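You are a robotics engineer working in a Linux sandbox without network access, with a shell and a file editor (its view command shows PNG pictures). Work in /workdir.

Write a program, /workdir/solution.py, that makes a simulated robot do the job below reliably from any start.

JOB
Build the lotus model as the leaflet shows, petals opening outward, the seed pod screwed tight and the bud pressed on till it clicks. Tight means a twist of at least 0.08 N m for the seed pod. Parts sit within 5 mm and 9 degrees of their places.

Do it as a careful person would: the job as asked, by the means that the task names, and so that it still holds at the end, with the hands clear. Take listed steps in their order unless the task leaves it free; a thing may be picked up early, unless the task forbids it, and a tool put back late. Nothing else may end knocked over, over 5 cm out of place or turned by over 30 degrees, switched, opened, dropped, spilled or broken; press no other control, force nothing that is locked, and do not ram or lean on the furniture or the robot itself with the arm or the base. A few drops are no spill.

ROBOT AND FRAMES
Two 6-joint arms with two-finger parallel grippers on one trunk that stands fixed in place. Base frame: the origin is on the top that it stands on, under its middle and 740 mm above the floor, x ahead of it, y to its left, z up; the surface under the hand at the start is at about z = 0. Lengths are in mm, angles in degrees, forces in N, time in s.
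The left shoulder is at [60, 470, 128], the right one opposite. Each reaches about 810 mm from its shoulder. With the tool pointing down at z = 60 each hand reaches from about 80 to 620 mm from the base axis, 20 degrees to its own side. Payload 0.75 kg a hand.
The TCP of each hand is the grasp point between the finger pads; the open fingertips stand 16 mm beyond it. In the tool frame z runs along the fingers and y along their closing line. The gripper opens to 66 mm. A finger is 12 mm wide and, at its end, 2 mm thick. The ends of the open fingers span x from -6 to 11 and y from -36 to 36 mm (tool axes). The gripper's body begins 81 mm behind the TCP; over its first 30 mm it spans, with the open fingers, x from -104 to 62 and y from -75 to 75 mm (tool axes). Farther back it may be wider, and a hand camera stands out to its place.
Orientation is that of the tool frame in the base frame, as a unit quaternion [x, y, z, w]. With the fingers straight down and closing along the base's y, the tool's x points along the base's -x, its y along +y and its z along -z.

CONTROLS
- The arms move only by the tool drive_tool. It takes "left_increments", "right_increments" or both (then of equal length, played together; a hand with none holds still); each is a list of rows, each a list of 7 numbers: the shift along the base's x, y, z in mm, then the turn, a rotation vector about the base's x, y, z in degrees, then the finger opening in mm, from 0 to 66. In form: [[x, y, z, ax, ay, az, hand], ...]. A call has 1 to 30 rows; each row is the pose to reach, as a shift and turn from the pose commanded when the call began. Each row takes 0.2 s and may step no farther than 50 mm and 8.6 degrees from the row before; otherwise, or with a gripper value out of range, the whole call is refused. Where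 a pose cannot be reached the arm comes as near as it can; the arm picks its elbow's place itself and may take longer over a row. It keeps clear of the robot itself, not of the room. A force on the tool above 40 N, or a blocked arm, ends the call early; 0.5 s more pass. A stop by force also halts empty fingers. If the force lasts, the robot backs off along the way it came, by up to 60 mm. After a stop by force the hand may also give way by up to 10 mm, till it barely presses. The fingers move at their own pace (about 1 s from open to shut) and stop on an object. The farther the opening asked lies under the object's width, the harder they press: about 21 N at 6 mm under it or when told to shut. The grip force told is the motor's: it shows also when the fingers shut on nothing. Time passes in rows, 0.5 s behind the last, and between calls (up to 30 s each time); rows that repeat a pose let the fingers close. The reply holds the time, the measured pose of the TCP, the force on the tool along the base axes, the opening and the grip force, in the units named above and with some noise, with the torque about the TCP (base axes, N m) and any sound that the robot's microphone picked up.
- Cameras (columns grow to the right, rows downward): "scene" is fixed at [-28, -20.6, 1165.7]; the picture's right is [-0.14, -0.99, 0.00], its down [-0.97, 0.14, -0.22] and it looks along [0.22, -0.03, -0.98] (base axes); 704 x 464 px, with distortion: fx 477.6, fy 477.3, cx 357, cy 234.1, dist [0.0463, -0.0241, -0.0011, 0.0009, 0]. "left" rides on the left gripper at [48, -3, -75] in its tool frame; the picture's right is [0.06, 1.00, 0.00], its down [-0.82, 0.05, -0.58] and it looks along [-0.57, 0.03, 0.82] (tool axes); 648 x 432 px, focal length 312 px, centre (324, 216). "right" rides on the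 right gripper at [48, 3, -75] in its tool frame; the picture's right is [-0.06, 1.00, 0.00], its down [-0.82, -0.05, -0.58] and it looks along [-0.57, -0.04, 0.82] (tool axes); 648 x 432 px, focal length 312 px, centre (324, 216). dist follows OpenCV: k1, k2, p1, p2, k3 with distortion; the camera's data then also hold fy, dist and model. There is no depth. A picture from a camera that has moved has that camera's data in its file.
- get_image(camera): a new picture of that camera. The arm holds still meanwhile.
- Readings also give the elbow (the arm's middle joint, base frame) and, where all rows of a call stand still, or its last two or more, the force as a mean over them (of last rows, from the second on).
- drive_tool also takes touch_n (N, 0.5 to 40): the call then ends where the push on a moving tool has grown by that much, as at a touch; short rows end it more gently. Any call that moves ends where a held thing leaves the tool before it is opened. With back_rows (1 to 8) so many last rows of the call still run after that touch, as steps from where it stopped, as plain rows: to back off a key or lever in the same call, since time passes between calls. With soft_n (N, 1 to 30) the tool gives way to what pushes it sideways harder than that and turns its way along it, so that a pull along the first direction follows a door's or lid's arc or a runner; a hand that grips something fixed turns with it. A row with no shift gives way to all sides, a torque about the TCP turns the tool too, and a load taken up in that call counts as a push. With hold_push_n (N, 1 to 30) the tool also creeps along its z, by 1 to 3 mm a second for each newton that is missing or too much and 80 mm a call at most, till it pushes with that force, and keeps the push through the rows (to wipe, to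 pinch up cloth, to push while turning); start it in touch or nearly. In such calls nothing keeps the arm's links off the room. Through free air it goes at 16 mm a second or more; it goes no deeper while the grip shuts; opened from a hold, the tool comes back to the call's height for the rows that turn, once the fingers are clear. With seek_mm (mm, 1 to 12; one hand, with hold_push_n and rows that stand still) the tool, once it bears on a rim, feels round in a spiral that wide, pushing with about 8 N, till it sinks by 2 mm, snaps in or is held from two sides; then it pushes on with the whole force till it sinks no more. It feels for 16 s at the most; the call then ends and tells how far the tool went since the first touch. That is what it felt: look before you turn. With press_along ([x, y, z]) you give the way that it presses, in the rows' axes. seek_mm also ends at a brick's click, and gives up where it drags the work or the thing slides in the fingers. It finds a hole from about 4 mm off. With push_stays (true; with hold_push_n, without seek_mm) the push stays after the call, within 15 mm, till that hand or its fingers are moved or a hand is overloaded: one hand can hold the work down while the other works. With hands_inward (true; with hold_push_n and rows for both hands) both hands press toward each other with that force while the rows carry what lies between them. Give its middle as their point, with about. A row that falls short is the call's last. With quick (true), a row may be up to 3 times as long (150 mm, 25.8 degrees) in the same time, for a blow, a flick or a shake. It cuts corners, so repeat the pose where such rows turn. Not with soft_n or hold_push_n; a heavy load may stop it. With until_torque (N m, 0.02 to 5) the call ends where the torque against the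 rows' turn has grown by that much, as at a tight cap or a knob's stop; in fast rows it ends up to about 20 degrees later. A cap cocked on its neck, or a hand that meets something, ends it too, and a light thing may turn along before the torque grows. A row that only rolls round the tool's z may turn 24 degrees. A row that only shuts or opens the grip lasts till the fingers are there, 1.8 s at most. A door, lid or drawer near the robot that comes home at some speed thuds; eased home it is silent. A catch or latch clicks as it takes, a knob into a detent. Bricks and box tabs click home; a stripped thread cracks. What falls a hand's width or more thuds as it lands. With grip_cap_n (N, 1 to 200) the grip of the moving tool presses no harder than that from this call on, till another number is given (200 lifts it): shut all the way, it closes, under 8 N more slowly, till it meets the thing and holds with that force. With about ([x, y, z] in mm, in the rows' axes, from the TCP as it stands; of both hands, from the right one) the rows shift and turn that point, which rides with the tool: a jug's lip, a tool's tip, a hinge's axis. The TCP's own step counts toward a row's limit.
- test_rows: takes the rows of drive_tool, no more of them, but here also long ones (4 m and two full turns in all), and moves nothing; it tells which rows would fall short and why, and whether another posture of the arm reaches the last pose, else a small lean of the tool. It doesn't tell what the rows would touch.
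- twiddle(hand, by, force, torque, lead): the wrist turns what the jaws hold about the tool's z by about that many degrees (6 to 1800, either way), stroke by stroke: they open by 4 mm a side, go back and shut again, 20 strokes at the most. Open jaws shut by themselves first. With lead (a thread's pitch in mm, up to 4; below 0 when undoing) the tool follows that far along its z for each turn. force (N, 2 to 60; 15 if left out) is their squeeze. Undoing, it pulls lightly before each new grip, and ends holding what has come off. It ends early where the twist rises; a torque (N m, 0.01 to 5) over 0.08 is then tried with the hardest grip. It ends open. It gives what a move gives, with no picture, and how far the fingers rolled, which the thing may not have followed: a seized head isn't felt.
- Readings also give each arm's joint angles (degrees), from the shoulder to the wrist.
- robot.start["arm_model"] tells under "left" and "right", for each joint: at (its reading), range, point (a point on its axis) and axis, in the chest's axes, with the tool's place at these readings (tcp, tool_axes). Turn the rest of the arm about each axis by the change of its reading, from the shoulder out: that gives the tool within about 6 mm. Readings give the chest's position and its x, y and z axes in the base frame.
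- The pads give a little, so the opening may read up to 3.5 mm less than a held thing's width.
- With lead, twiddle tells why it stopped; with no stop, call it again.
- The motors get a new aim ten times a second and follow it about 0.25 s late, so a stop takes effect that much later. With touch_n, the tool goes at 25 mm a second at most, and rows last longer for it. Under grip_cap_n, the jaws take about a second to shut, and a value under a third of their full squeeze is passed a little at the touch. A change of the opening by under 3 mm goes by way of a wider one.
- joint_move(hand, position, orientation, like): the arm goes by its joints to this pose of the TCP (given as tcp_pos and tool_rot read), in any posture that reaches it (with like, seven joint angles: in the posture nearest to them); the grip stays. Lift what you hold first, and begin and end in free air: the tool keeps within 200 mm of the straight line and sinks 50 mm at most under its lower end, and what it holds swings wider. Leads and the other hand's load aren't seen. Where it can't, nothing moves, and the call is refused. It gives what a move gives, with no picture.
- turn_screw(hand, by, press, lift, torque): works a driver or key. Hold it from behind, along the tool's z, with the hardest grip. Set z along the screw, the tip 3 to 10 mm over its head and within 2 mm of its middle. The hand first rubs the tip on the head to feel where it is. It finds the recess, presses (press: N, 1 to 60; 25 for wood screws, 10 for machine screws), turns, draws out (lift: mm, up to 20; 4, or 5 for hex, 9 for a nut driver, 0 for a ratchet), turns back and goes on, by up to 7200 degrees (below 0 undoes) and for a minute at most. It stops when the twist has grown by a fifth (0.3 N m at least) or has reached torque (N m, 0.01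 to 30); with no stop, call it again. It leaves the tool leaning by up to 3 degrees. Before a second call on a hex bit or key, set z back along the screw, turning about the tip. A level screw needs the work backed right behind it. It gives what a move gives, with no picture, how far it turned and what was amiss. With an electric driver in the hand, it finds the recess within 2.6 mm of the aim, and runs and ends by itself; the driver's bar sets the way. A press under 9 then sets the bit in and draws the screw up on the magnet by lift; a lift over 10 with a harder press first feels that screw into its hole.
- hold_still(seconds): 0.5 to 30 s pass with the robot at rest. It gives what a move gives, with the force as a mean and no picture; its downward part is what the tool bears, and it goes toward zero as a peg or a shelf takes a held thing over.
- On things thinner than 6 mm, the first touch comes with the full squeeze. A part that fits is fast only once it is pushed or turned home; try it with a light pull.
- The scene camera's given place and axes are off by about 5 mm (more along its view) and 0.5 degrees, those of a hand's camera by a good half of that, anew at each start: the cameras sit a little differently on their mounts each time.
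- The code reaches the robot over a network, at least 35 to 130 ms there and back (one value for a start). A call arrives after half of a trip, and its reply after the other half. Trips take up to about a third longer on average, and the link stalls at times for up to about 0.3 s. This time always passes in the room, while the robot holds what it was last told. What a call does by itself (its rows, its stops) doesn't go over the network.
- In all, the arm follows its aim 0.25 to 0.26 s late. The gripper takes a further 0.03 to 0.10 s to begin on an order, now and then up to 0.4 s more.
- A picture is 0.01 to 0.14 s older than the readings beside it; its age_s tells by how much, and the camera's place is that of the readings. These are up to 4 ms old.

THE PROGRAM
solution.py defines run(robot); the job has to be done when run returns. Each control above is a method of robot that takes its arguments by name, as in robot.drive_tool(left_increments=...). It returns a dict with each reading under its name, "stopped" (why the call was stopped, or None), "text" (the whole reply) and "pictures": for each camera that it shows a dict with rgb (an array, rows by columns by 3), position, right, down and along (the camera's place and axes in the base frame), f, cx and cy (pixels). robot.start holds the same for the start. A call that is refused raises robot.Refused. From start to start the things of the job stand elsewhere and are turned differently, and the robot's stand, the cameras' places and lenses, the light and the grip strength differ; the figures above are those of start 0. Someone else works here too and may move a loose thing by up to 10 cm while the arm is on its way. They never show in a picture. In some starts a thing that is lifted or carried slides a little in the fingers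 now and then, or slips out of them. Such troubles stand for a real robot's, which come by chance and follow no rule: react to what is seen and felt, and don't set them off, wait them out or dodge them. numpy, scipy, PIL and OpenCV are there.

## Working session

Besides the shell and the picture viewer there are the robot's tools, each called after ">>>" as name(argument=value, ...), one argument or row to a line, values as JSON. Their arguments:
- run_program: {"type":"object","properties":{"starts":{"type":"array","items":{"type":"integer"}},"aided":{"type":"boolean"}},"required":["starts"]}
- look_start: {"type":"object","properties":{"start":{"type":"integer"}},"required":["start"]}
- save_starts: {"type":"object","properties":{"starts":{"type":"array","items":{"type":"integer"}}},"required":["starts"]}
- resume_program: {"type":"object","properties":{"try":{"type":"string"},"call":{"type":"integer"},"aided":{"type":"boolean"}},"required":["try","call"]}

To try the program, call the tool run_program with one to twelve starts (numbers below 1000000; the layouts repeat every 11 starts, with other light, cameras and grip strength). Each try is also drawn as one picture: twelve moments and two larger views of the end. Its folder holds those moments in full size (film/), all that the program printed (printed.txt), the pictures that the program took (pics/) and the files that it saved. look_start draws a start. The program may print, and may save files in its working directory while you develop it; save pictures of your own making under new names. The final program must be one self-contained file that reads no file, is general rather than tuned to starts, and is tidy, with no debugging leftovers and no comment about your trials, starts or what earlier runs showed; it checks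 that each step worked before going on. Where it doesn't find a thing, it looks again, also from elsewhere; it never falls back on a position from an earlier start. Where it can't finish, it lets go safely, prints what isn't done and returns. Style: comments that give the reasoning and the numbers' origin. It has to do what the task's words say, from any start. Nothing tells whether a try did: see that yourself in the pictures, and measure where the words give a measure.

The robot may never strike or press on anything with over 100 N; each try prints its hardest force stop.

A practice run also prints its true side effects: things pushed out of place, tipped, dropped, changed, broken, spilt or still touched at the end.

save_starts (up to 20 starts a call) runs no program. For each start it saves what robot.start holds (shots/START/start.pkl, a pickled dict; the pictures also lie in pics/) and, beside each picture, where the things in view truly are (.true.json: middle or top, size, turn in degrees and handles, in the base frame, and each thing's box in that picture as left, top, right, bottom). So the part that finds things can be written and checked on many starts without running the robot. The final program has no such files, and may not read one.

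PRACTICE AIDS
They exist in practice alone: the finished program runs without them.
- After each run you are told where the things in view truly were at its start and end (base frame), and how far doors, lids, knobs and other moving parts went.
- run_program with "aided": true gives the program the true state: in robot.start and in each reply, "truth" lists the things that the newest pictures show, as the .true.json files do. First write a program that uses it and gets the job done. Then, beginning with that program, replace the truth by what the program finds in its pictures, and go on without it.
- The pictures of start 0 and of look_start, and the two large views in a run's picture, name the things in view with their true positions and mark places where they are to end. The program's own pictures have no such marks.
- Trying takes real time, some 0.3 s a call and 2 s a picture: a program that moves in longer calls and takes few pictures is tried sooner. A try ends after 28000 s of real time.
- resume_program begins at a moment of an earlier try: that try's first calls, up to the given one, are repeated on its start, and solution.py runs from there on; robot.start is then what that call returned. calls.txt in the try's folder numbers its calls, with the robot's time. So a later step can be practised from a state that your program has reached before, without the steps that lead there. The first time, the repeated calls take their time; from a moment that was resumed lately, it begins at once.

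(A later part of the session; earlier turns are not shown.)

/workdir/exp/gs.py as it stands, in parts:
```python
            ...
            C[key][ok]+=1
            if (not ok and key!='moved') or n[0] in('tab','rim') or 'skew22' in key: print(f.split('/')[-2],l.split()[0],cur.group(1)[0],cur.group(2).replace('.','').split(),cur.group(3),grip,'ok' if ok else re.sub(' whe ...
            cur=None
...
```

>>> run_program(
  starts=[66,67,79,69,70,71,72,73,74,75,76],
)

```text
start 66: the program ran to its end; ended at 1829 s after 1071 calls; force stops 0; side effects: none; picture: runs/019_start66/film.png
truly, at the start (base frame, mm): blue pond base middle [216.0, -109.0, 13.0], turned 16.0 degrees; flower stem middle [363.0, 83.0, 70.0], turned -90.0 degrees; large petal middle [179.0, 48.0, 7.0], turned 43.0 degrees; large petal middle [496.0, 258.0, 3.0], turned -68.0 degrees; large petal middle [315.0, 163.0, 25.0], turned -19.0 degrees; large petal middle [420.0, 359.0, 3.0], turned 1.0 degrees; large petal middle [56.0, 322.0, 3.0], turned 43.0 degrees; large petal middle [150.0, 143.0, 3.0], turned 65.0 degrees; small petal middle [394.0, -452.0, 10.0], turned -171.0 degrees; small petal middle [450.0, -350.0, 3.0], turned 29.0 degrees; small petal middle [226.0, -535.0, 5.0], turned 142.0 degrees; small petal middle [291.0, -498.0, 19.0], turned -112.0 degrees; small petal middle [281.0, -593.0, 3.0], turned -42.0 degrees; small petal middle [356.0, -574.0, 3.0], turned 142.0 degrees; yellow stamen ring middle [300.0, -332.0, 20.0], turned 25.0 degrees; bud stalk middle [391.0, -395.0, 84.0], turned -90.0 degrees
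truly, at the end (base frame, mm): blue pond base middle [216.0, -109.0, 13.0], turned 16.0 degrees; flower stem middle [184.0, -105.0, 64.0], turned 137.0 degrees; large petal middle [201.0, -162.0, 117.0], turned -73.0 degrees; large petal middle [242.0, -119.0, 117.0], turned -13.0 degrees; large petal middle [126.0, -92.0, 117.0], turned 167.0 degrees; large petal middle [225.0, -62.0, 117.0], turned 47.0 degrees; large petal middle [166.0, -49.0, 117.0], turned 107.0 degrees; large petal middle [143.0, -149.0, 117.0], turned -133.0 degrees; small petal middle [160.0, -83.0, 124.0], turned 137.0 degrees; small petal middle [152.0, -115.0, 124.0], turned -163.0 degrees; small petal middle [207.0, -129.0, 124.0], turned -43.0 degrees; small petal middle [191.0, -73.0, 124.0], turned 77.0 degrees; small petal middle [176.0, -138.0, 124.0], turned -103.0 degrees; small petal middle [216.0, -96.0, 124.0], turned 17.0 degrees; yellow stamen ring middle [184.0, -106.0, 112.0], turned 53.0 degrees; bud stalk middle [285.0, -64.0, 78.0], turned -78.0 degrees
The lotus is built.

start 67: the program ran to its end; ended at 1913 s after 1087 calls; force stops 0; side effects: none; picture: runs/019_start67/film.png
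truly, at the start (base frame, mm): blue pond base middle [315.0, 46.0, 13.0], turned -89.0 degrees; flower stem middle [415.0, 285.0, 66.0], turned -96.0 degrees; large petal middle [357.0, 527.0, 7.0], turned -68.0 degrees; large petal middle [368.0, 402.0, 25.0], turned 37.0 degrees; large petal middle [188.0, 388.0, 3.0], turned -119.0 degrees; large petal middle [552.0, 416.0, 3.0], turned -69.0 degrees; large petal middle [123.0, 35.0, 3.0], turned -4.0 degrees; small petal middle [464.0, -369.0, 10.0], turned 138.0 degrees; small petal middle [482.0, -39.0, 3.0], turned -34.0 degrees; small petal middle [326.0, -440.0, 3.0], turned -34.0 degrees; small petal middle [477.0, -198.0, 9.0], turned 154.0 degrees; small petal middle [425.0, -138.0, 32.0], turned 157.0 degrees; small petal middle [395.0, -241.0, 18.0], turned -102.0 degrees; yellow stamen ring middle [166.0, -320.0, 12.0], turned 25.0 degrees; bud stalk middle [441.0, -245.0, 84.0], turned -90.0 degrees; round lotus leaf middle [525.0, -287.0, 33.0], turned -95.0 degrees
truly, at the end (base frame, mm): blue pond base middle [315.0, 46.0, 13.0], turned -89.0 degrees; flower stem middle [326.0, 77.0, 64.0], turned 91.0 degrees; large petal middle [267.0, 76.0, 117.0], turned -179.0 degrees; large petal middle [295.0, 127.0, 117.0], turned 121.0 degrees; large petal middle [385.0, 78.0, 117.0], turned 1.0 degrees; large petal middle [357.0, 26.0, 117.0], turned -59.0 degrees; large petal middle [354.0, 129.0, 117.0], turned 61.0 degrees; large petal middle [297.0, 25.0, 117.0], turned -119.0 degrees; small petal middle [298.0, 59.0, 124.0], turned -149.0 degrees; small petal middle [356.0, 62.0, 124.0], turned -29.0 degrees; small petal middle [325.0, 110.0, 124.0], turned 91.0 degrees; small petal middle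 [354.0, 94.0, 124.0], turned 31.0 degrees; small petal middle [297.0, 92.0, 124.0], turned 151.0 degrees; small petal middle [326.0, 43.0, 124.0], turned -89.0 degrees; yellow stamen ring middle [326.0, 77.0, 112.0], turned 144.0 degrees; bud stalk middle [340.0, -32.0, 78.0], turned -93.0 degrees
The lotus is built.

start 79: the program ran to its end; ended at 1837 s after 1076 calls; force stops 0; side effects: none; picture: runs/019_start79/film.png
truly, at the start (base frame, mm): blue pond base middle [307.0, -27.0, 13.0], turned -90.0 degrees; flower stem middle [183.0, -22.0, 58.0], turned -92.0 degrees; large petal middle [177.0, 359.0, 3.0], turned -17.0 degrees; large petal middle [287.0, 116.0, 11.0], turned -115.0 degrees; large petal middle [124.0, 161.0, 3.0], turned -10.0 degrees; large petal middle [432.0, 385.0, 11.0], turned 118.0 degrees; large petal middle [480.0, 97.0, 3.0], turned 93.0 degrees; large petal middle [164.0, 284.0, 3.0], turned -166.0 degrees; small petal middle [341.0, -516.0, 3.0], turned 82.0 degrees; small petal middle [288.0, -189.0, 11.0], turned -81.0 degrees; small petal middle [206.0, -460.0, 3.0], turned 85.0 degrees; small petal middle [278.0, -494.0, 3.0], turned -4.0 degrees; small petal middle [399.0, -358.0, 11.0], turned 86.0 degrees; small petal middle [492.0, -396.0, 7.0], turned -176.0 degrees; yellow stamen ring middle [98.0, -210.0, 12.0], turned -4.0 degrees; bud stalk middle [441.0, -345.0, 84.0], turned -90.0 degrees
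truly, at the end (base frame, mm): blue pond base middle [307.0, -27.0, 13.0], turned -90.0 degrees; flower stem middle [319.0, 3.0, 64.0], turned -91.0 degrees; large petal middle [290.0, 55.0, 117.0], turned 119.0 degrees; large petal middle [348.0, -49.0, 117.0], turned -61.0 degrees; large petal middle [349.0, 54.0, 117.0], turned 59.0 degrees; large petal middle [260.0, 4.0, 117.0], turned 179.0 degrees; large petal middle [289.0, -48.0, 117.0], turned -121.0 degrees; large petal middle [379.0, 2.0, 117.0], turned -1.0 degrees; small petal middle [291.0, 20.0, 124.0], turned 149.0 degrees; small petal middle [348.0, 19.0, 124.0], turned 29.0 degrees; small petal middle [319.0, -30.0, 124.0], turned -91.0 degrees; small petal middle [290.0, -14.0, 124.0], turned -151.0 degrees; small petal middle [348.0, -14.0, 124.0], turned -31.0 degrees; small petal middle [320.0, 36.0, 124.0], turned 89.0 degrees; yellow stamen ring middle [319.0, 3.0, 112.0], turned -73.0 degrees; bud stalk middle [331.0, -106.0, 78.0], turned -126.0 degrees
The lotus is built.

start 69: the program ran to its end; ended at 1771 s after 1047 calls; force stops 0; side effects: none; picture: runs/019_start69/film.png
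truly, at the start (base frame, mm): blue pond base middle [293.0, 44.0, 13.0], turned -87.0 degrees; flower stem middle [461.0, 124.0, 58.0], turned -115.0 degrees; large petal middle [209.0, 390.0, 7.0], turned 26.0 degrees; large petal middle [193.0, 282.0, 3.0], turned -74.0 degrees; large petal middle [365.0, 216.0, 11.0], turned -33.0 degrees; large petal middle [325.0, 556.0, 3.0], turned 107.0 degrees; large petal middle [340.0, 327.0, 18.0], turned 166.0 degrees; large petal middle [456.0, 538.0, 3.0], turned 70.0 degrees; small petal middle [461.0, 12.0, 3.0], turned 143.0 degrees; small petal middle [446.0, -401.0, 3.0], turned -158.0 degrees; small petal middle [249.0, -111.0, 11.0], turned -158.0 degrees; small petal middle [189.0, -247.0, 3.0], turned 78.0 degrees; small petal middle [435.0, -283.0, 11.0], turned -4.0 degrees; small petal middle [493.0, -278.0, 3.0], turned 100.0 degrees; yellow stamen ring middle [472.0, -52.0, 12.0], turned -151.0 degrees; bud stalk middle [441.0, -245.0, 84.0], turned -90.0 degrees
truly, at the end (base frame, mm): blue pond base middle [293.0, 44.0, 13.0], turned -87.0 degrees; flower stem middle [304.0, 75.0, 64.0], turned 153.0 degrees; large petal middle [331.0, 128.0, 117.0], turned 63.0 degrees; large petal middle [245.0, 72.0, 117.0], turned -177.0 degrees; large petal middle [336.0, 25.0, 117.0], turned -57.0 degrees; large petal middle [272.0, 125.0, 117.0], turned 123.0 degrees; large petal middle [277.0, 22.0, 117.0], turned -117.0 degrees; large petal middle [363.0, 78.0, 117.0], turned 3.0 degrees; small petal middle [306.0, 42.0, 124.0], turned -87.0 degrees; small petal middle [334.0, 60.0, 124.0], turned -27.0 degrees; small petal middle [275.0, 90.0, 124.0], turned 153.0 degrees; small petal middle [303.0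, 108.0, 124.0], turned 93.0 degrees; small petal middle [276.0, 57.0, 124.0], turned -147.0 degrees; small petal middle [332.0, 93.0, 124.0], turned 33.0 degrees; yellow stamen ring middle [304.0, 75.0, 112.0], turned -102.0 degrees; bud stalk middle [321.0, -34.0, 78.0], turned -74.0 degrees
The lotus is built.

start 70: the program ran to its end; ended at 1795 s after 1071 calls; force stops 0; side effects: none; picture: runs/019_start70/film.png
truly, at the start (base frame, mm): blue pond base middle [375.0, 80.0, 13.0], turned 176.0 degrees; flower stem middle [413.0, 233.0, 70.0], turned -90.0 degrees; large petal middle [324.0, 460.0, 11.0], turned 109.0 degrees; large petal middle [166.0, 239.0, 3.0], turned -129.0 degrees; large petal middle [320.0, 222.0, 11.0], turned -56.0 degrees; large petal middle [445.0, 459.0, 11.0], turned 73.0 degrees; large petal middle [165.0, 346.0, 3.0], turned 36.0 degrees; large petal middle [486.0, 308.0, 3.0], turned 65.0 degrees; small petal middle [367.0, -442.0, 3.0], turned 70.0 degrees; small petal middle [226.0, -236.0, 6.0], turned 106.0 degrees; small petal middle [435.0, -202.0, 11.0], turned -38.0 degrees; small petal middle [217.0, -57.0, 3.0], turned 159.0 degrees; small petal middle [220.0, -328.0, 6.0], turned 174.0 degrees; small petal middle [236.0, -131.0, 7.0], turned 58.0 degrees; yellow stamen ring middle [326.0, -201.0, 20.0], turned -126.0 degrees; bud stalk middle [441.0, -245.0, 84.0], turned -90.0 degrees
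truly, at the end (base frame, mm): blue pond base middle [374.0, 81.0, 13.0], turned 177.0 degrees; flower stem middle [403.0, 68.0, 64.0], turned -62.0 degrees; large petal middle [405.0, 127.0, 117.0], turned 88.0 degrees; large petal middle [353.0, 99.0, 117.0], turned 148.0 degrees; large petal middle [401.0, 8.0, 117.0], turned -92.0 degrees; large petal middle [351.0, 40.0, 117.0], turned -152.0 degrees; large petal middle [453.0, 36.0, 117.0], turned -32.0 degrees; large petal middle [456.0, 96.0, 117.0], turned 28.0 degrees; small petal middle [386.0, 39.0, 124.0], turned -122.0 degrees; small petal middle [436.0, 67.0, 124.0], turned -2.0 degrees; small petal middle [418.0, 38.0, 124.0], turned -62.0 degrees; small petal middle [421.0, 96.0, 124.0], turned 58.0 degrees; small petal middle [388.0, 97.0, 124.0], turned 118.0 degrees; small petal middle [370.0, 69.0, 124.0], turned 178.0 degrees; yellow stamen ring middle [403.0, 68.0, 112.0], turned -70.0 degrees; bud stalk middle [294.0, 62.0, 78.0], turned -34.0 degrees
The lotus is built.

start 71: the program ran to its end; ended at 1796 s after 1028 calls; force stops 0; side effects: none; picture: runs/019_start71/film.png
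truly, at the start (base frame, mm): blue pond base middle [274.0, 93.0, 13.0], turned 175.0 degrees; flower stem middle [463.0, 104.0, 58.0], turned 78.0 degrees; large petal middle [200.0, 556.0, 3.0], turned 62.0 degrees; large petal middle [412.0, 233.0, 31.0], turned 151.0 degrees; large petal middle [388.0, 321.0, 21.0], turned 0.0 degrees; large petal middle [489.0, 373.0, 6.0], turned -8.0 degrees; large petal middle [323.0, 590.0, 3.0], turned 33.0 degrees; small petal middle [217.0, -327.0, 3.0], turned 71.0 degrees; small petal middle [338.0, -406.0, 3.0], turned -5.0 degrees; small petal middle [187.0, -174.0, 3.0], turned 175.0 degrees; small petal middle [312.0, -72.0, 10.0], turned -133.0 degrees; small petal middle [488.0, -325.0, 6.0], turned -25.0 degrees; yellow stamen ring middle [523.0, -211.0, 12.0], turned 122.0 degrees; bud stalk middle [441.0, -245.0, 84.0], turned -90.0 degrees; round lotus leaf middle [413.0, -86.0, 41.0], turned -86.0 degrees; seed pod middle [336.0, 442.0, 24.0], turned 54.0 degrees
truly, at the end (base frame, mm): blue pond base middle [274.0, 93.0, 13.0], turned 175.0 degrees; flower stem middle [303.0, 79.0, 64.0], turned 176.0 degrees; large petal middle [307.0, 138.0, 117.0], turned 86.0 degrees; large petal middle [356.0, 105.0, 117.0], turned 26.0 degrees; large petal middle [249.0, 53.0, 117.0], turned -154.0 degrees; large petal middle [298.0, 20.0, 117.0], turned -94.0 degrees; large petal middle [352.0, 45.0, 117.0], turned -34.0 degrees; large petal middle [253.0, 112.0, 117.0], turned 146.0 degrees; small petal middle [288.0, 109.0, 124.0], turned 116.0 degrees; small petal middle [317.0, 49.0, 124.0], turned -64.0 degrees; small petal middle [336.0, 77.0, 124.0], turned -4.0 degrees; small petal middle [321.0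, 107.0, 124.0], turned 56.0 degrees; small petal middle [284.0, 52.0, 124.0], turned -124.0 degrees; small petal middle [269.0, 82.0, 124.0], turned 176.0 degrees; yellow stamen ring middle [303.0, 79.0, 112.0], turned 128.0 degrees; bud stalk middle [193.0, 76.0, 78.0], turned 13.0 degrees
The lotus is built.

start 72: the program ran to its end; ended at 1729 s after 986 calls; force stops 0; side effects: none; picture: runs/019_start72/film.png
truly, at the start (base frame, mm): blue pond base middle [328.0, -40.0, 13.0], turned -90.0 degrees; flower stem middle [495.0, 368.0, 58.0], turned -153.0 degrees; large petal middle [187.0, 118.0, 3.0], turned -100.0 degrees; large petal middle [237.0, 455.0, 3.0], turned 179.0 degrees; large petal middle [433.0, 56.0, 3.0], turned -13.0 degrees; large petal middle [126.0, 299.0, 3.0], turned -23.0 degrees; large petal middle [409.0, 431.0, 6.0], turned 98.0 degrees; large petal middle [425.0, 257.0, 11.0], turned 83.0 degrees; small petal middle [448.0, -164.0, 9.0], turned -128.0 degrees; small petal middle [199.0, -77.0, 3.0], turned 148.0 degrees; small petal middle [341.0, -289.0, 11.0], turned -136.0 degrees; small petal middle [204.0, -334.0, 3.0], turned -77.0 degrees; small petal middle [449.0, -457.0, 10.0], turned -163.0 degrees; small petal middle [380.0, -500.0, 7.0], turned 109.0 degrees; yellow stamen ring middle [522.0, -313.0, 12.0], turned -90.0 degrees; bud stalk middle [441.0, -345.0, 84.0], turned -90.0 degrees
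truly, at the end (base frame, mm): blue pond base middle [328.0, -40.0, 13.0], turned -90.0 degrees; flower stem middle [340.0, -10.0, 64.0], turned 89.0 degrees; large petal middle [309.0, -60.0, 117.0], turned -121.0 degrees; large petal middle [371.0, 41.0, 117.0], turned 59.0 degrees; large petal middle [368.0, -62.0, 117.0], turned -61.0 degrees; large petal middle [399.0, -11.0, 117.0], turned -1.0 degrees; large petal middle [281.0, -8.0, 117.0], turned 179.0 degrees; large petal middle [311.0, 42.0, 117.0], turned 119.0 degrees; small petal middle [368.0, -27.0, 124.0], turned -31.0 degrees; small petal middle [341.0, 24.0, 124.0], turned 89.0 degrees; small petal middle [369.0, 7.0, 124.0], turned 29.0 degrees; small petal middle [311.0, -26.0, 124.0], turned -151.0 degrees; small petal middle [340.0, -43.0, 124.0], turned -91.0 degrees; small petal middle [312.0, 9.0, 124.0], turned 149.0 degrees; yellow stamen ring middle [340.0, -10.0, 112.0], turned -48.0 degrees; bud stalk middle [352.0, -119.0, 78.0], turned -122.0 degrees
The lotus is built.

start 73: the program ran to its end; ended at 1840 s after 1048 calls; force stops 0; side effects: none; picture: runs/019_start73/film.png
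truly, at the start (base frame, mm): blue pond base middle [393.0, 67.0, 13.0], turned -3.0 degrees; flower stem middle [413.0, 233.0, 70.0], turned -90.0 degrees; large petal middle [530.0, 561.0, 3.0], turned 119.0 degrees; large petal middle [531.0, 377.0, 3.0], turned 134.0 degrees; large petal middle [337.0, 201.0, 10.0], turned -101.0 degrees; large petal middle [333.0, 601.0, 3.0], turned 75.0 degrees; large petal middle [396.0, 349.0, 18.0], turned 19.0 degrees; large petal middle [199.0, 380.0, 3.0], turned -120.0 degrees; small petal middle [313.0, -239.0, 11.0], turned -88.0 degrees; small petal middle [226.0, 48.0, 3.0], turned 122.0 degrees; small petal middle [498.0, -225.0, 6.0], turned -169.0 degrees; small petal middle [333.0, -165.0, 11.0], turned -179.0 degrees; small petal middle [212.0, -369.0, 6.0], turned 29.0 degrees; small petal middle [198.0, -201.0, 3.0], turned -61.0 degrees; yellow stamen ring middle [232.0, -290.0, 16.0], turned 21.0 degrees; bud stalk middle [441.0, -245.0, 84.0], turned -90.0 degrees
truly, at the end (base frame, mm): blue pond base middle [393.0, 67.0, 13.0], turned -3.0 degrees; flower stem middle [363.0, 80.0, 64.0], turned -62.0 degrees; large petal middle [312.0, 111.0, 117.0], turned 148.0 degrees; large petal middle [365.0, 139.0, 117.0], turned 88.0 degrees; large petal middle [361.0, 21.0, 117.0], turned -92.0 degrees; large petal middle [311.0, 52.0, 117.0], turned -152.0 degrees; large petal middle [413.0, 48.0, 117.0], turned -32.0 degrees; large petal middle [415.0, 108.0, 117.0], turned 28.0 degrees; small petal middle [379.0, 51.0, 124.0], turned -62.0 degrees; small petal middle [346.0, 52.0, 124.0], turned -122.0 degrees; small petal middle [347.0, 109.0, 124.0], turned 118.0 degrees; small petal middle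 [380.0, 108.0, 124.0], turned 58.0 degrees; small petal middle [396.0, 79.0, 124.0], turned -2.0 degrees; small petal middle [330.0, 81.0, 124.0], turned 178.0 degrees; yellow stamen ring middle [363.0, 80.0, 112.0], turned -67.0 degrees; bud stalk middle [473.0, 87.0, 78.0], turned -117.0 degrees
The lotus is built.

start 74: the program ran to its end; ended at 1711 s after 974 calls; force stops 0; side effects: none; picture: runs/019_start74/film.png
truly, at the start (base frame, mm): blue pond base middle [375.0, 59.0, 13.0], turned -19.0 degrees; flower stem middle [454.0, 504.0, 58.0], turned -89.0 degrees; large petal middle [341.0, 593.0, 3.0], turned -58.0 degrees; large petal middle [300.0, 386.0, 41.0], turned 0.0 degrees; large petal middle [330.0, 277.0, 11.0], turned -85.0 degrees; large petal middle [197.0, 283.0, 3.0], turned -127.0 degrees; large petal middle [201.0, 376.0, 3.0], turned -154.0 degrees; large petal middle [459.0, 222.0, 9.0], turned -135.0 degrees; small petal middle [203.0, 68.0, 3.0], turned -23.0 degrees; small petal middle [212.0, -286.0, 3.0], turned -55.0 degrees; small petal middle [402.0, -93.0, 12.0], turned -26.0 degrees; small petal middle [387.0, -396.0, 8.0], turned 72.0 degrees; small petal middle [272.0, -400.0, 3.0], turned -34.0 degrees; small petal middle [393.0, -290.0, 19.0], turned 105.0 degrees; yellow stamen ring middle [593.0, -286.0, 12.0], turned -87.0 degrees; bud stalk middle [441.0, -245.0, 84.0], turned -90.0 degrees
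truly, at the end (base frame, mm): blue pond base middle [375.0, 59.0, 13.0], turned -19.0 degrees; flower stem middle [350.0, 80.0, 64.0], turned -139.0 degrees; large petal middle [311.0, 125.0, 117.0], turned 131.0 degrees; large petal middle [292.0, 69.0, 117.0], turned -169.0 degrees; large petal middle [331.0, 24.0, 117.0], turned -109.0 degrees; large petal middle [369.0, 137.0, 117.0], turned 71.0 degrees; large petal middle [409.0, 92.0, 117.0], turned 11.0 degrees; large petal middle [390.0, 36.0, 117.0], turned -49.0 degrees; small petal middle [326.0, 58.0, 124.0], turned -139.0 degrees; small petal middle [344.0, 113.0, 124.0], turned 101.0 degrees; small petal middle [357.0, 48.0, 124.0], turned -79.0 degrees; small petal middle [319.0, 91.0, 124.0], turned 161.0 degrees; small petal middle [375.0, 103.0, 124.0], turned 41.0 degrees; small petal middle [382.0, 71.0, 124.0], turned -19.0 degrees; yellow stamen ring middle [350.0, 80.0, 112.0], turned -53.0 degrees; bud stalk middle [457.0, 56.0, 78.0], turned -120.0 degrees
The lotus is built.

start 75: the program ran to its end; ended at 1674 s after 1003 calls; force stops 0; side effects: none; picture: runs/019_start75/film.png
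truly, at the start (base frame, mm): blue pond base middle [340.0, -36.0, 13.0], turned -91.0 degrees; flower stem middle [512.0, 284.0, 58.0], turned -164.0 degrees; large petal middle [187.0, 214.0, 3.0], turned 82.0 degrees; large petal middle [298.0, 143.0, 11.0], turned -7.0 degrees; large petal middle [601.0, 328.0, 3.0], turned -84.0 degrees; large petal middle [178.0, 107.0, 3.0], turned 103.0 degrees; large petal middle [418.0, 263.0, 11.0], turned 50.0 degrees; small petal middle [276.0, -237.0, 11.0], turned 144.0 degrees; small petal middle [314.0, -157.0, 21.0], turned 65.0 degrees; small petal middle [425.0, -445.0, 11.0], turned -92.0 degrees; small petal middle [503.0, -346.0, 3.0], turned -5.0 degrees; small petal middle [339.0, -532.0, 3.0], turned 33.0 degrees; small petal middle [222.0, -434.0, 3.0], turned -90.0 degrees; yellow stamen ring middle [567.0, -321.0, 12.0], turned 157.0 degrees; bud stalk middle [441.0, -345.0, 84.0], turned -90.0 degrees; round lotus leaf middle [411.0, -227.0, 45.0], turned -90.0 degrees
truly, at the end (base frame, mm): blue pond base middle [327.0, -19.0, 13.0], turned -83.0 degrees; flower stem middle [336.0, 12.0, 64.0], turned 95.0 degrees; large petal middle [311.0, -42.0, 117.0], turned -115.0 degrees; large petal middle [370.0, -36.0, 117.0], turned -55.0 degrees; large petal middle [361.0, 66.0, 117.0], turned 65.0 degrees; large petal middle [395.0, 18.0, 117.0], turned 5.0 degrees; large petal middle [277.0, 7.0, 117.0], turned -175.0 degrees; large petal middle [301.0, 61.0, 117.0], turned 125.0 degrees; small petal middle [332.0, 45.0, 124.0], turned 95.0 degrees; small petal middle [367.0, 0.0, 124.0], turned -25.0 degrees; small petal middle [308.0, -7.0, 124.0], turned -145.0 degrees; small petal middle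 [362.0, 33.0, 124.0], turned 35.0 degrees; small petal middle [339.0, -21.0, 124.0], turned -85.0 degrees; small petal middle [305.0, 26.0, 124.0], turned 155.0 degrees; yellow stamen ring middle [336.0, 12.0, 112.0], turned -160.0 degrees; bud stalk middle [360.0, -94.0, 78.0], turned -124.0 degrees
The lotus is built.

start 76: the program ran to its end; ended at 4308 s after 2454 calls; force stops 0; side effects: none; picture: runs/019_start76/film.png
truly, at the start (base frame, mm): blue pond base middle [355.0, 0.0, 13.0], turned -87.0 degrees; flower stem middle [368.0, 186.0, 66.0], turned -172.0 degrees; large petal middle [592.0, 357.0, 3.0], turned 114.0 degrees; large petal middle [299.0, 364.0, 12.0], turned -92.0 degrees; large petal middle [221.0, 47.0, 3.0], turned 99.0 degrees; large petal middle [487.0, 518.0, 3.0], turned 159.0 degrees; large petal middle [471.0, 360.0, 9.0], turned 125.0 degrees; large petal middle [263.0, 154.0, 11.0], turned -122.0 degrees; small petal middle [321.0, -280.0, 13.0], turned 112.0 degrees; small petal middle [183.0, -160.0, 3.0], turned 66.0 degrees; small petal middle [490.0, -56.0, 3.0], turned 143.0 degrees; small petal middle [295.0, -223.0, 11.0], turned -134.0 degrees; small petal middle [212.0, -227.0, 7.0], turned 2.0 degrees; yellow stamen ring middle [188.0, -327.0, 12.0], turned -77.0 degrees; bud stalk middle [441.0, -295.0, 84.0], turned -90.0 degrees; round lotus leaf middle [411.0, -177.0, 45.0], turned -90.0 degrees
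truly, at the end (base frame, mm): blue pond base middle [355.0, 0.0, 13.0], turned -87.0 degrees; flower stem middle [366.0, 31.0, 64.0], turned -147.0 degrees; large petal middle [393.0, 84.0, 117.0], turned 63.0 degrees; large petal middle [425.0, 34.0, 117.0], turned 3.0 degrees; large petal middle [398.0, -19.0, 117.0], turned -57.0 degrees; large petal middle [334.0, 81.0, 117.0], turned 123.0 degrees; large petal middle [306.0, 27.0, 117.0], turned -177.0 degrees; large petal middle [339.0, -22.0, 117.0], turned -117.0 degrees; small petal middle [321.0, -280.0, 13.0], turned 112.0 degrees; small petal middle [336.0, 46.0, 124.0], turned 153.0 degrees; small petal middle [394.0, 49.0, 124.0], turned 33.0 degrees; small petal middle [368.0, -3.0, 124.0], turned -87.0 degrees; small petal middle [338.0, 12.0, 124.0], turned -147.0 degrees; small petal middle [364.0, 64.0, 124.0], turned 93.0 degrees; yellow stamen ring middle [366.0, 31.0, 112.0], turned 179.0 degrees; bud stalk middle [441.0, -295.0, 84.0], turned -90.0 degrees
Stopped: the small petal was not found.
Not done: not mounted: small petal (1); not mounted: bud stalk (1); not mounted: bud (1).
```

```bash
cd /workdir; for s in 66 67 79 69 70 71 72 73 74 75; do echo "== $s"; grep -E "TROUBLE|push [lr]|failed|Trace|Error|END" runs/019_start$s/log.txt | sed 's/where=.*//' | cut -c1-170; done; echo == 76; grep -E "TROUBLE|push [lr]|failed|Trace|Error|END|found;|stock" runs/019_start76/log.txt | sed 's/where=.*//' | cut -c1-900 | head -20
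```

```text
== 66
 791  1374 TROUBLE the fingers did not get round the small petal 
 925  1585 TROUBLE the fingers did not get round the small petal 
1071  1829 END cpu=187.35 mb=245
== 67
  73   163 TROUBLE the leaf is not where it was 
 647  1164 TROUBLE the large petal has shifted in the hand 
 855  1507 TROUBLE the small petal is not where it was 
1087  1913 END cpu=178.7 mb=252
== 79
 856  1466 TROUBLE the fingers did not get round the small petal 
 879  1506 TROUBLE the fingers did not get round the small petal 
 903  1547 TROUBLE the fingers did not get round the small petal 
 919  1574 push right [ 405. -354.   13.] [ 0. 79.  0.] cost=5.09 lean=20.0
 923  1587 TROUBLE the small petal is not where it was 
1076  1837 END cpu=190.44 mb=246
== 69
 644  1120 TROUBLE the small petal is not where it was 
 764  1318 TROUBLE the small petal is not where it was 
1047  1771 END cpu=191.82 mb=255
== 70
 556   970 TROUBLE the fingers did not get round the large petal 
 579  1006 TROUBLE the fingers did not get round the large petal 
 602  1042 TROUBLE the fingers did not get round the large petal 
 617  1065 push left [486. 304.   2.] [ 15. -25.   0.] cost=6.79 lean=20.0
1071  1795 END cpu=179.03 mb=244
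== 71
 886  1550 TROUBLE the small petal is not where it was 
1028  1796 END cpu=179.65 mb=244
== 72
 597  1076 TROUBLE the small petal is not where it was 
 670  1198 TROUBLE the small petal has shifted in the hand 
 986  1728 END cpu=176.18 mb=248
== 73
  74   168 TROUBLE the leaf is not where it was 
1048  1840 END cpu=185.03 mb=247
== 74
 775  1374 TROUBLE the small petal is not where it was 
 974  1711 END cpu=177.6 mb=248
== 75
 617  1061 TROUBLE the small petal is not where it was 
1003  1674 END cpu=178.51 mb=248
== 76
  71   125 found; missing ['small']
 142   280 found; missing ['small']
 153   302 found; missing ['small']
 153   302 stock leaflet [617, 15, 131] 0.35 left tray [349, 296, 14] 0.67 right tray [352, -275, 13] 0.69 base [353, 1, 12] 0.71 stem [365, 187, 65] 0.77 leaf [409, -176, 45] 0.76 stalk [439, -294, 83] 0.92 pod [178, 208, 16] 0.79 ring [186, -326, 12] 0.69 large [260, 155, 10] 0.82 large [218, 47, 3] 0.81 large [467, 361, 8] 0.77 large [295, 365, 12] 0.78 large [483, 519, 2] 0.75 large [589, 359, 1] 0.77 small [487, -54, 2] 0.76 bud [315, -269, 9] 0.60 small [210, -226, 6] 0.88 small [293, -222, 10] 0.86 small [443, -464, 2] 0.89 small [181, -158, 4] 0.87
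 196   365 TROUBLE the flower stem is not where it was 
 210   388 found; missing ['small']
 596  1049 TROUBLE no free way for the right arm 
 677  1186 found; missing ['small']
 754  1305 found; missing []
 757  1318 TROUBLE the small petal is not where it was 
 771  1339 found; missing ['small']
 826  1424 found; missing []
 829  1438 TROUBLE the small petal is not where it was 
 844  1461 found; missing ['small']
 949  1625 found; missing []
 952  1639 TROUBLE the small petal is not where it was 
 966  1661 found; missing ['small']
 980  1687 TROUBLE no room to reach the small petal 
1151  1970 found; missing ['small']
1162  1992 found; missing ['small']
```

View /workdir/runs/019_start76/film.png

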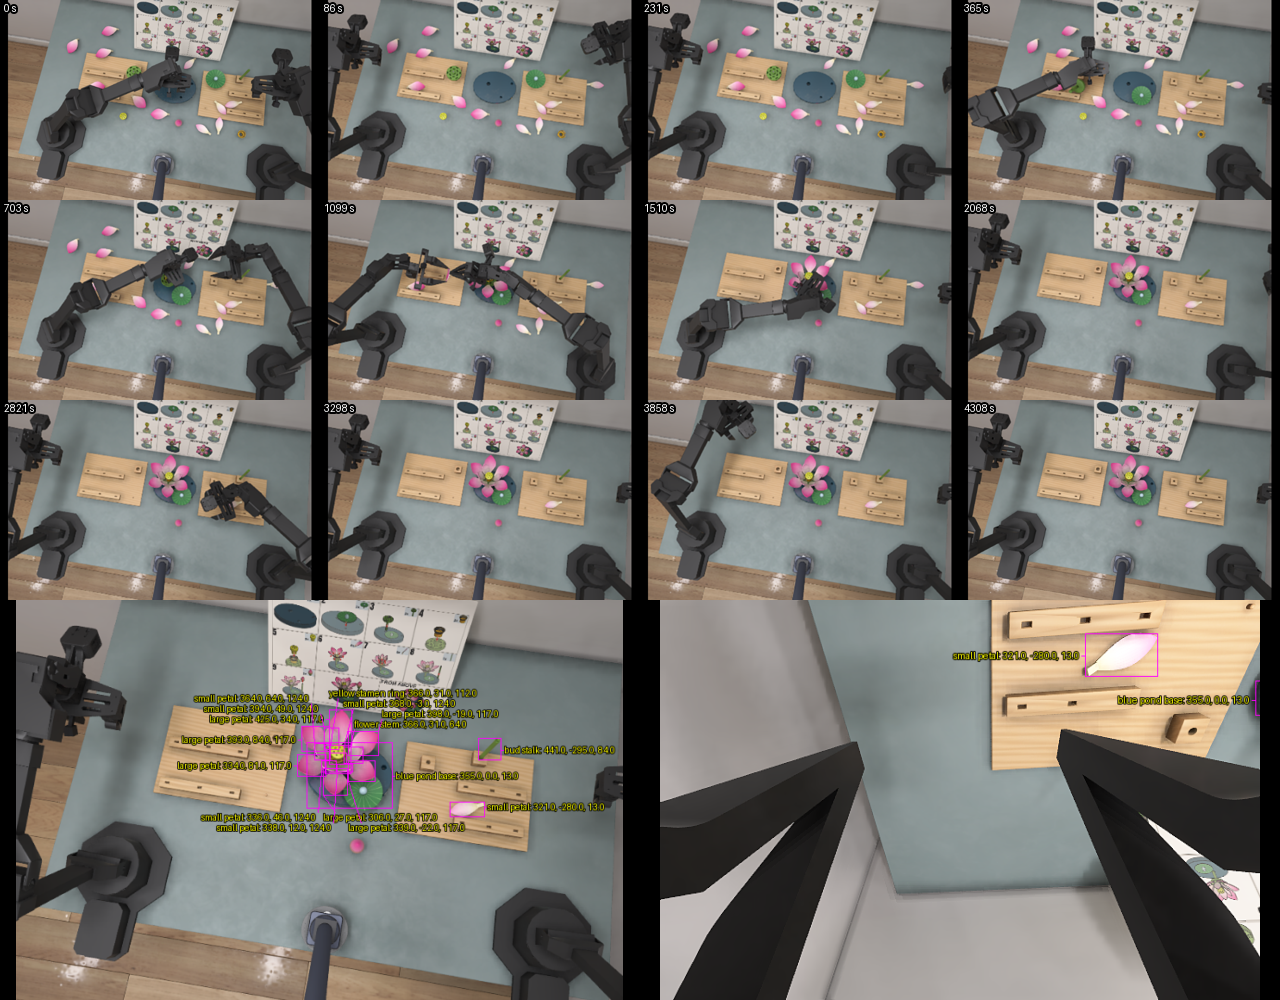

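```bash
cd /workdir; cat dev.py; cat exp/g4.py; cat exp/d1.py; ls runs/019_start76/ck | head -5
```

```text
# ======================= development only
import pickle as _pk, time as _time, os as _os, traceback as _tb
np.set_printoptions(precision=2, suppress=True, linewidth=170)
_REC = None; _LOG = None
def DEBUG(tag, *a, trace=False, **k):
    if trace: k['where'] = ' < '.join('%s:%d' % (f.name, f.lineno) for f in _tb.extract_tb(_sys.exc_info()[2])[::-1][:5])
    t = '%4d %5.0f' % (_REC.n, _REC.t) if _REC else ''
    print(t, tag, *[np.round(x, 2) if isinstance(x, (float, np.floating)) else x for x in a], *['%s=%s' % (n, np.round(v, 2) if isinstance(v, (float, np.floating)) else v) for n, v in k.items()], flush=True, file=_LOG)
class Recorder:
    def __init__(s, robot):
        global _REC, _LOG
        _LOG = open('log.txt', 'w')
        s._r = robot; s.start = robot.start; s.Refused = robot.Refused; s.n = 0; s.t = robot.start.get('time', 0); _REC = s
        s._f = open('rec.pkl', 'wb'); _pk.dump(robot.start, s._f); s.truth = robot.start.get('truth'); s.seen = set(robot.start)
    def __getattr__(s, name):
        def f(**kw):
            r = getattr(s._r, name)(**kw); s.n += 1; s.t = r.get('time', s.t); s.truth = r.get('truth', s.truth)
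            o = {k: v for k, v in r.items() if k != 'text'}
            if 'pictures' in o: o['pictures'] = {c: dict(p, rgb=cv2.imencode('.png', p['rgb'], [cv2.IMWRITE_PNG_COMPRESSION, 1])[1]) for c, p in o['pictures'].items()}
            _pk.dump((name, kw, o), s._f); s._f.flush()
            extra = {k: v for k, v in r.items() if k not in s.seen and k not in ('taken', 'truth', 'pictures') and 'allow a turn' not in k and 'mean force' not in k and 'so far' not in k}
            if extra or r['stopped']: DEBUG('   reply', name, r['stopped'], extra)
            return r
        return f
def checkpoint(name, obj):
    _publish()
    link = obj.link if hasattr(obj, 'link') else obj; r = link.robot; link.robot = None
    _os.makedirs('ck', exist_ok=True); _pk.dump((_REC.n, obj), open(name + '.ck', 'wb')); link.robot = r
class _U(_pk.Unpickler):
    def find_class(s, m, n): return globals()[n] if n in globals() and isinstance(globals()[n], type) else super().find_class(m, n)
def restore(path, robot=None):
    n, obj = _U(open(path, 'rb')).load(); link = obj.link if hasattr(obj, 'link') else obj; link.robot = robot
    if robot is not None: robot.n = n
    return obj
import sys as _sys, types as _types
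def _publish():
    m = _sys.modules.setdefault('S', _types.ModuleType('S'))
    for k, v in list(globals().items()):
        if isinstance(v, type) and v.__module__ in (__name__, 'S'): v.__module__ = 'S'; setattr(m, k, v)

def records(run):
    f = open('/workdir/runs/%s/rec.pkl' % run, 'rb'); start = _pk.load(f)
    def gen():
        while True:
            try: name, kw, r = _pk.load(f)
            except EOFError: return
            yield name, kw, r
    return start, gen()
def unpack(r):
    if 'pictures' in r: r = dict(r, pictures={c: dict(p, rgb=cv2.imdecode(p['rgb'], 1)) for c, p in r['pictures'].items()})
    return r
class Replay:
    class Refused(Exception): pass
    def __init__(s, run): s.start, s.g = records(run); s.n = 0
    def __getattr__(s, name):
        def f(**kw):
            n, k, r = next(s.g); s.n += 1
            assert n == name, (s.n, n, name)
            return unpack(r)
        return f
def all_views(run, link, first=0, skip=0):
    """views of a recorded run with the calibration of link; dict call number -> View"""
    start, g = records(run); out = {}
    for a in link.arms: a.read(start)
    for n, (name, kw, r) in enumerate(g, first + 1):
        if 'left_tcp_pos' in r:
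            for a in link.arms: a.read(r)
        if name == 'get_image' and kw['camera'] != 'scene' and n > skip:
            a = link.arms[HANDS.index(kw['camera'])]; out[n] = View(a, unpack(r)['pictures'][a.name]); out[n].truth = r.get('truth')
    return out

class Fake:
    """replays the first n calls of a run, then moves ideally and repeats the last picture"""
    class Refused(Exception): pass
    def __init__(s, run, n): s.rp = Replay(run); s.start = s.rp.start; s.left = n; s.last = s.start; s.pic = dict(s.start['pictures']); s.moved = False; s.aim = {}; s.width = {h: 0 for h in HANDS}
    def __getattr__(s, name):
        def f(**kw):
            if s.left > 0:
                s.left -= 1; r = getattr(s.rp, name)(**kw)
                if 'left_tcp_pos' in r: s.last = r
                return r
            if name == 'get_image': return dict(stopped=None, pictures=s.pic)
            r = dict(s.last); r['stopped'] = None; r['text'] = ''; s.moved = True
            for h in HANDS:
                rows = kw.get(h + '_increments')
                if rows:
                    sh = np.array([60, 470 if h == 'left' else -470, 128.]); j = np.array(r[h + '_joint angles'])[READ_SLOTS] * READ_SIGNS[h]; A = Arm.__new__(Arm); A.shoulder = sh; A.extra_friction = 0; T0 = chain(sh, s.aim.get(h, j - A.sag(j)))[0]; prev = T0
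                    for row in rows:
                        T = nudged(T0, np.array(row[:6])); d = twist_between(prev, T); prev = T
                        assert norm(d[:3]) <= 50 and norm(d[3:]) <= 8.6, d
                        s.aim[h] = unchain(sh, T); to = s.aim[h] + A.sag(j); j = np.clip(j, to - A.friction(j), to + A.friction(j)); T = chain(sh, j)[0]
                    q = np.zeros(7); q[READ_SLOTS] = j * READ_SIGNS[h]
                    r.update({h + '_joint angles': list(q), h + '_tcp_pos': list(T[:3, 3]), h + '_tool_rot': list(Rotation.from_matrix(T[:3, :3]).as_quat()), h + '_opening': rows[-1][6] or s.width[h]})
                    r['time'] += 0.2 * len(rows) + 0.5
            s.last = r; return r
        return f

_LAST = {}; NOVIEW = False
def DEBUG_FIT(things, views, normal, shifts):
    _LAST['shifts'] = shifts
    c = np.linalg.inv(normal)
    for i, t in enumerate(things): t.doubt = np.sqrt(np.diag(c))[6 * i:6 * i + 6]
def DEBUG_FIRSTS(spreads): _LAST['firsts'] = [t.pose for t in spreads]
def moved(thing, first):
    at = FINGERTIPS if isinstance(thing.holder, Arm) else apply(first, thing.shape.centre)
    return np.r_[apply(thing.pose @ inverse(first), at) - at, twist_between(first, thing.pose)[3:]].round(1)
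def DEBUG_VIEW(tag, view, things, others=()):
    if _REC is None: return
    if isinstance(view, list): return [DEBUG_VIEW(tag + ' ' + v.arm.name[0], v, things, others) for v in view]
    if NOVIEW: return
    im = cv2.resize(view.rgb, None, fx=2, fy=2, interpolation=cv2.INTER_CUBIC)
    for th in things:
        T = shifted(th.place(view), view.shift * (view.arm not in th.carriers())); p, a, k = th.shape.outline(apply(inverse(T), view.eye), 1.5); P = apply(T, p)
        ok = view.frames(P); ok[ok] = unhidden(view.eye, (P + 2 * unit(view.eye - P))[ok], blockers(view, [o for o in others if o is not th]))
        for q, kk in zip(view.project(P[ok]) * 2 + .5, k[ok]): im[int(q[1] + .5):int(q[1] + 2.5), int(q[0] + .5):int(q[0] + 2.5)] = [(255, 0, 0), (0, 0, 255), (0, 255, 255)][kk]
    _os.makedirs('dv', exist_ok=True); cv2.imwrite('dv/%04d_%s.jpg' % (_REC.n, tag.replace(' ', '_')), im[..., ::-1], [cv2.IMWRITE_JPEG_QUALITY, 88])
def CHECKPOINT(name, obj):
    if _REC: checkpoint('ck/%04d_%s' % (_REC.n, name), obj)

_run = run
def dev_run(robot):
    import resource
    robot = Recorder(robot)
    try: _run(robot)
    except Exception: _tb.print_exc(file=_LOG); print(_tb.format_exc()[-300:])
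    DEBUG('END', cpu=_time.process_time(), mb=resource.getrusage(0).ru_maxrss // 1024)
run = dev_run
_recover = Builder.recover
def _logged(s, *a):
    try: _recover(s, *a)
    except Failed as e: DEBUG('TROUBLE in recover', e, trace=True); raise
Builder.recover = _logged

VERBOSE = False
def DEBUG_FIND(*a, **k):
    if VERBOSE: DEBUG(*a, **k)
from g0 import *
def survey_of(s,run='009_start%d',ck='cal.ck'):
    link=restore('/workdir/runs/%s/%s'%(run%s,ck))
    for a in link.arms: a.white=table_colour([v for v in link.views if v.arm is a])
    for v in link.views:
        if not hasattr(v,'hands'):
            v.hands={a:(v.joints if a is v.arm else a.joints_for(mirrored(a,*HOME)),66.) for a in link.arms}; v.white=None
        v.locate()
    return link
def drawer(things,others=(),spacing=1.5):
    def draw(t,proj,v):
        for th in things:
            T=th.place(v); p,a,k=th.shape.outline(apply(inverse(T),v.eye),spacing); P=apply(T,p)
            ok=unhidden(v.eye,P+2*unit(v.eye-P),blockers(v,[o for o in others if o is not th]))
            for q,kk in zip(proj(P[ok]),k[ok]):
                if 0<=q[0]<t.shape[1]-1 and 0<=q[1]<t.shape[0]-1: t[int(q[1]+.5),int(q[0]+.5)]=[(255,0,0),(0,0,255),(0,255,255)][kk]
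    return draw
def whole(views,things,out,cols=3,s=.8,others=()):
    d=drawer(things,others,2.5); tiles=[]
    for v in views:
        t=cv2.resize(v.rgb,None,fx=s,fy=s); d(t,lambda p:(v.project(p)+.5)*s-.5,v); tiles.append(t)
    while len(tiles)%cols: tiles.append(np.zeros_like(tiles[0]))
    cv2.imwrite(out,np.vstack([np.hstack(tiles[i:i+cols]) for i in range(0,len(tiles),cols)])[...,::-1])
from g4 import *
import time,S
verbose=len(sys.argv)==2
if not verbose: S.DEBUG=lambda *a,**k:0
TN={'blue':'base','bud':'stalk','flower':'stem','large':'large','small':'small','yellow':'ring','round':'leaf'}
for s in map(int,sys.argv[1:]):
    link=survey_of(s); V=link.views; t0=time.process_time()
    known=[find_leaflet(link.pts,V)]; t1=time.process_time()
    known+=search(['left tray','right tray','base','leaf','stem','stalk'],V,known,(0,-680,0),(660,680,150)); t2=time.process_time()
    known+=search(['ring','pod','bud']+['large','small']*6,V,known,(0,-680,0),(660,680,80)); t3=time.process_time()
    tr=truth('009_start%d'%s); out=[]; used=[]; off=[th for th in known if th.kind=='base'][0].middle-[t for t in tr if 'base' in t['name']][0]['centre']
    for th in known:
        m=[(norm(th.middle-t['centre']),t) for t in tr if TN[t['name'].split()[0]]==th.kind]; tilt=angle_between(th.pose[:3,2],Z)
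        if m:
            d,t=min(m,key=lambda x:x[0]); used.append(t)
            if verbose or th.support<.6 or abs(tilt-t['tilt'])>3 or norm(th.middle-t['centre']-off)>6: out.append('%s %.2f d%s t%+.0f'%(th.kind,th.support,(th.middle-t['centre']).round().astype(int).tolist(),tilt-t['tilt']))
        elif th.support<.6 or th.kind in('pod','bud'): out.append('%s %.2f @%s t%.0f'%(th.kind,th.support,th.middle.round().astype(int).tolist(),tilt))
    out+=['MISSED %s %s'%(t['name'],t['centre']) for t in tr if not any(t is u for u in used)]
    print('L',s%11,len(known),'t %.1f %.1f %.1f'%(t1-t0,t2-t1,t3-t2),'; '.join(out).replace(', ',','))
    pickle.dump((link,known),open('/tmp/known%d.pkl'%s,'wb'))
    if verbose: whole([V[k] for k in (0,4,7,9,19,20,22,24,26)],known,'../v/a.png',others=known)
0153_before_leaf.ck
0165_hover.ck
0193_before_stem.ck
0210_before_stem.ck
0223_offer.ck
```

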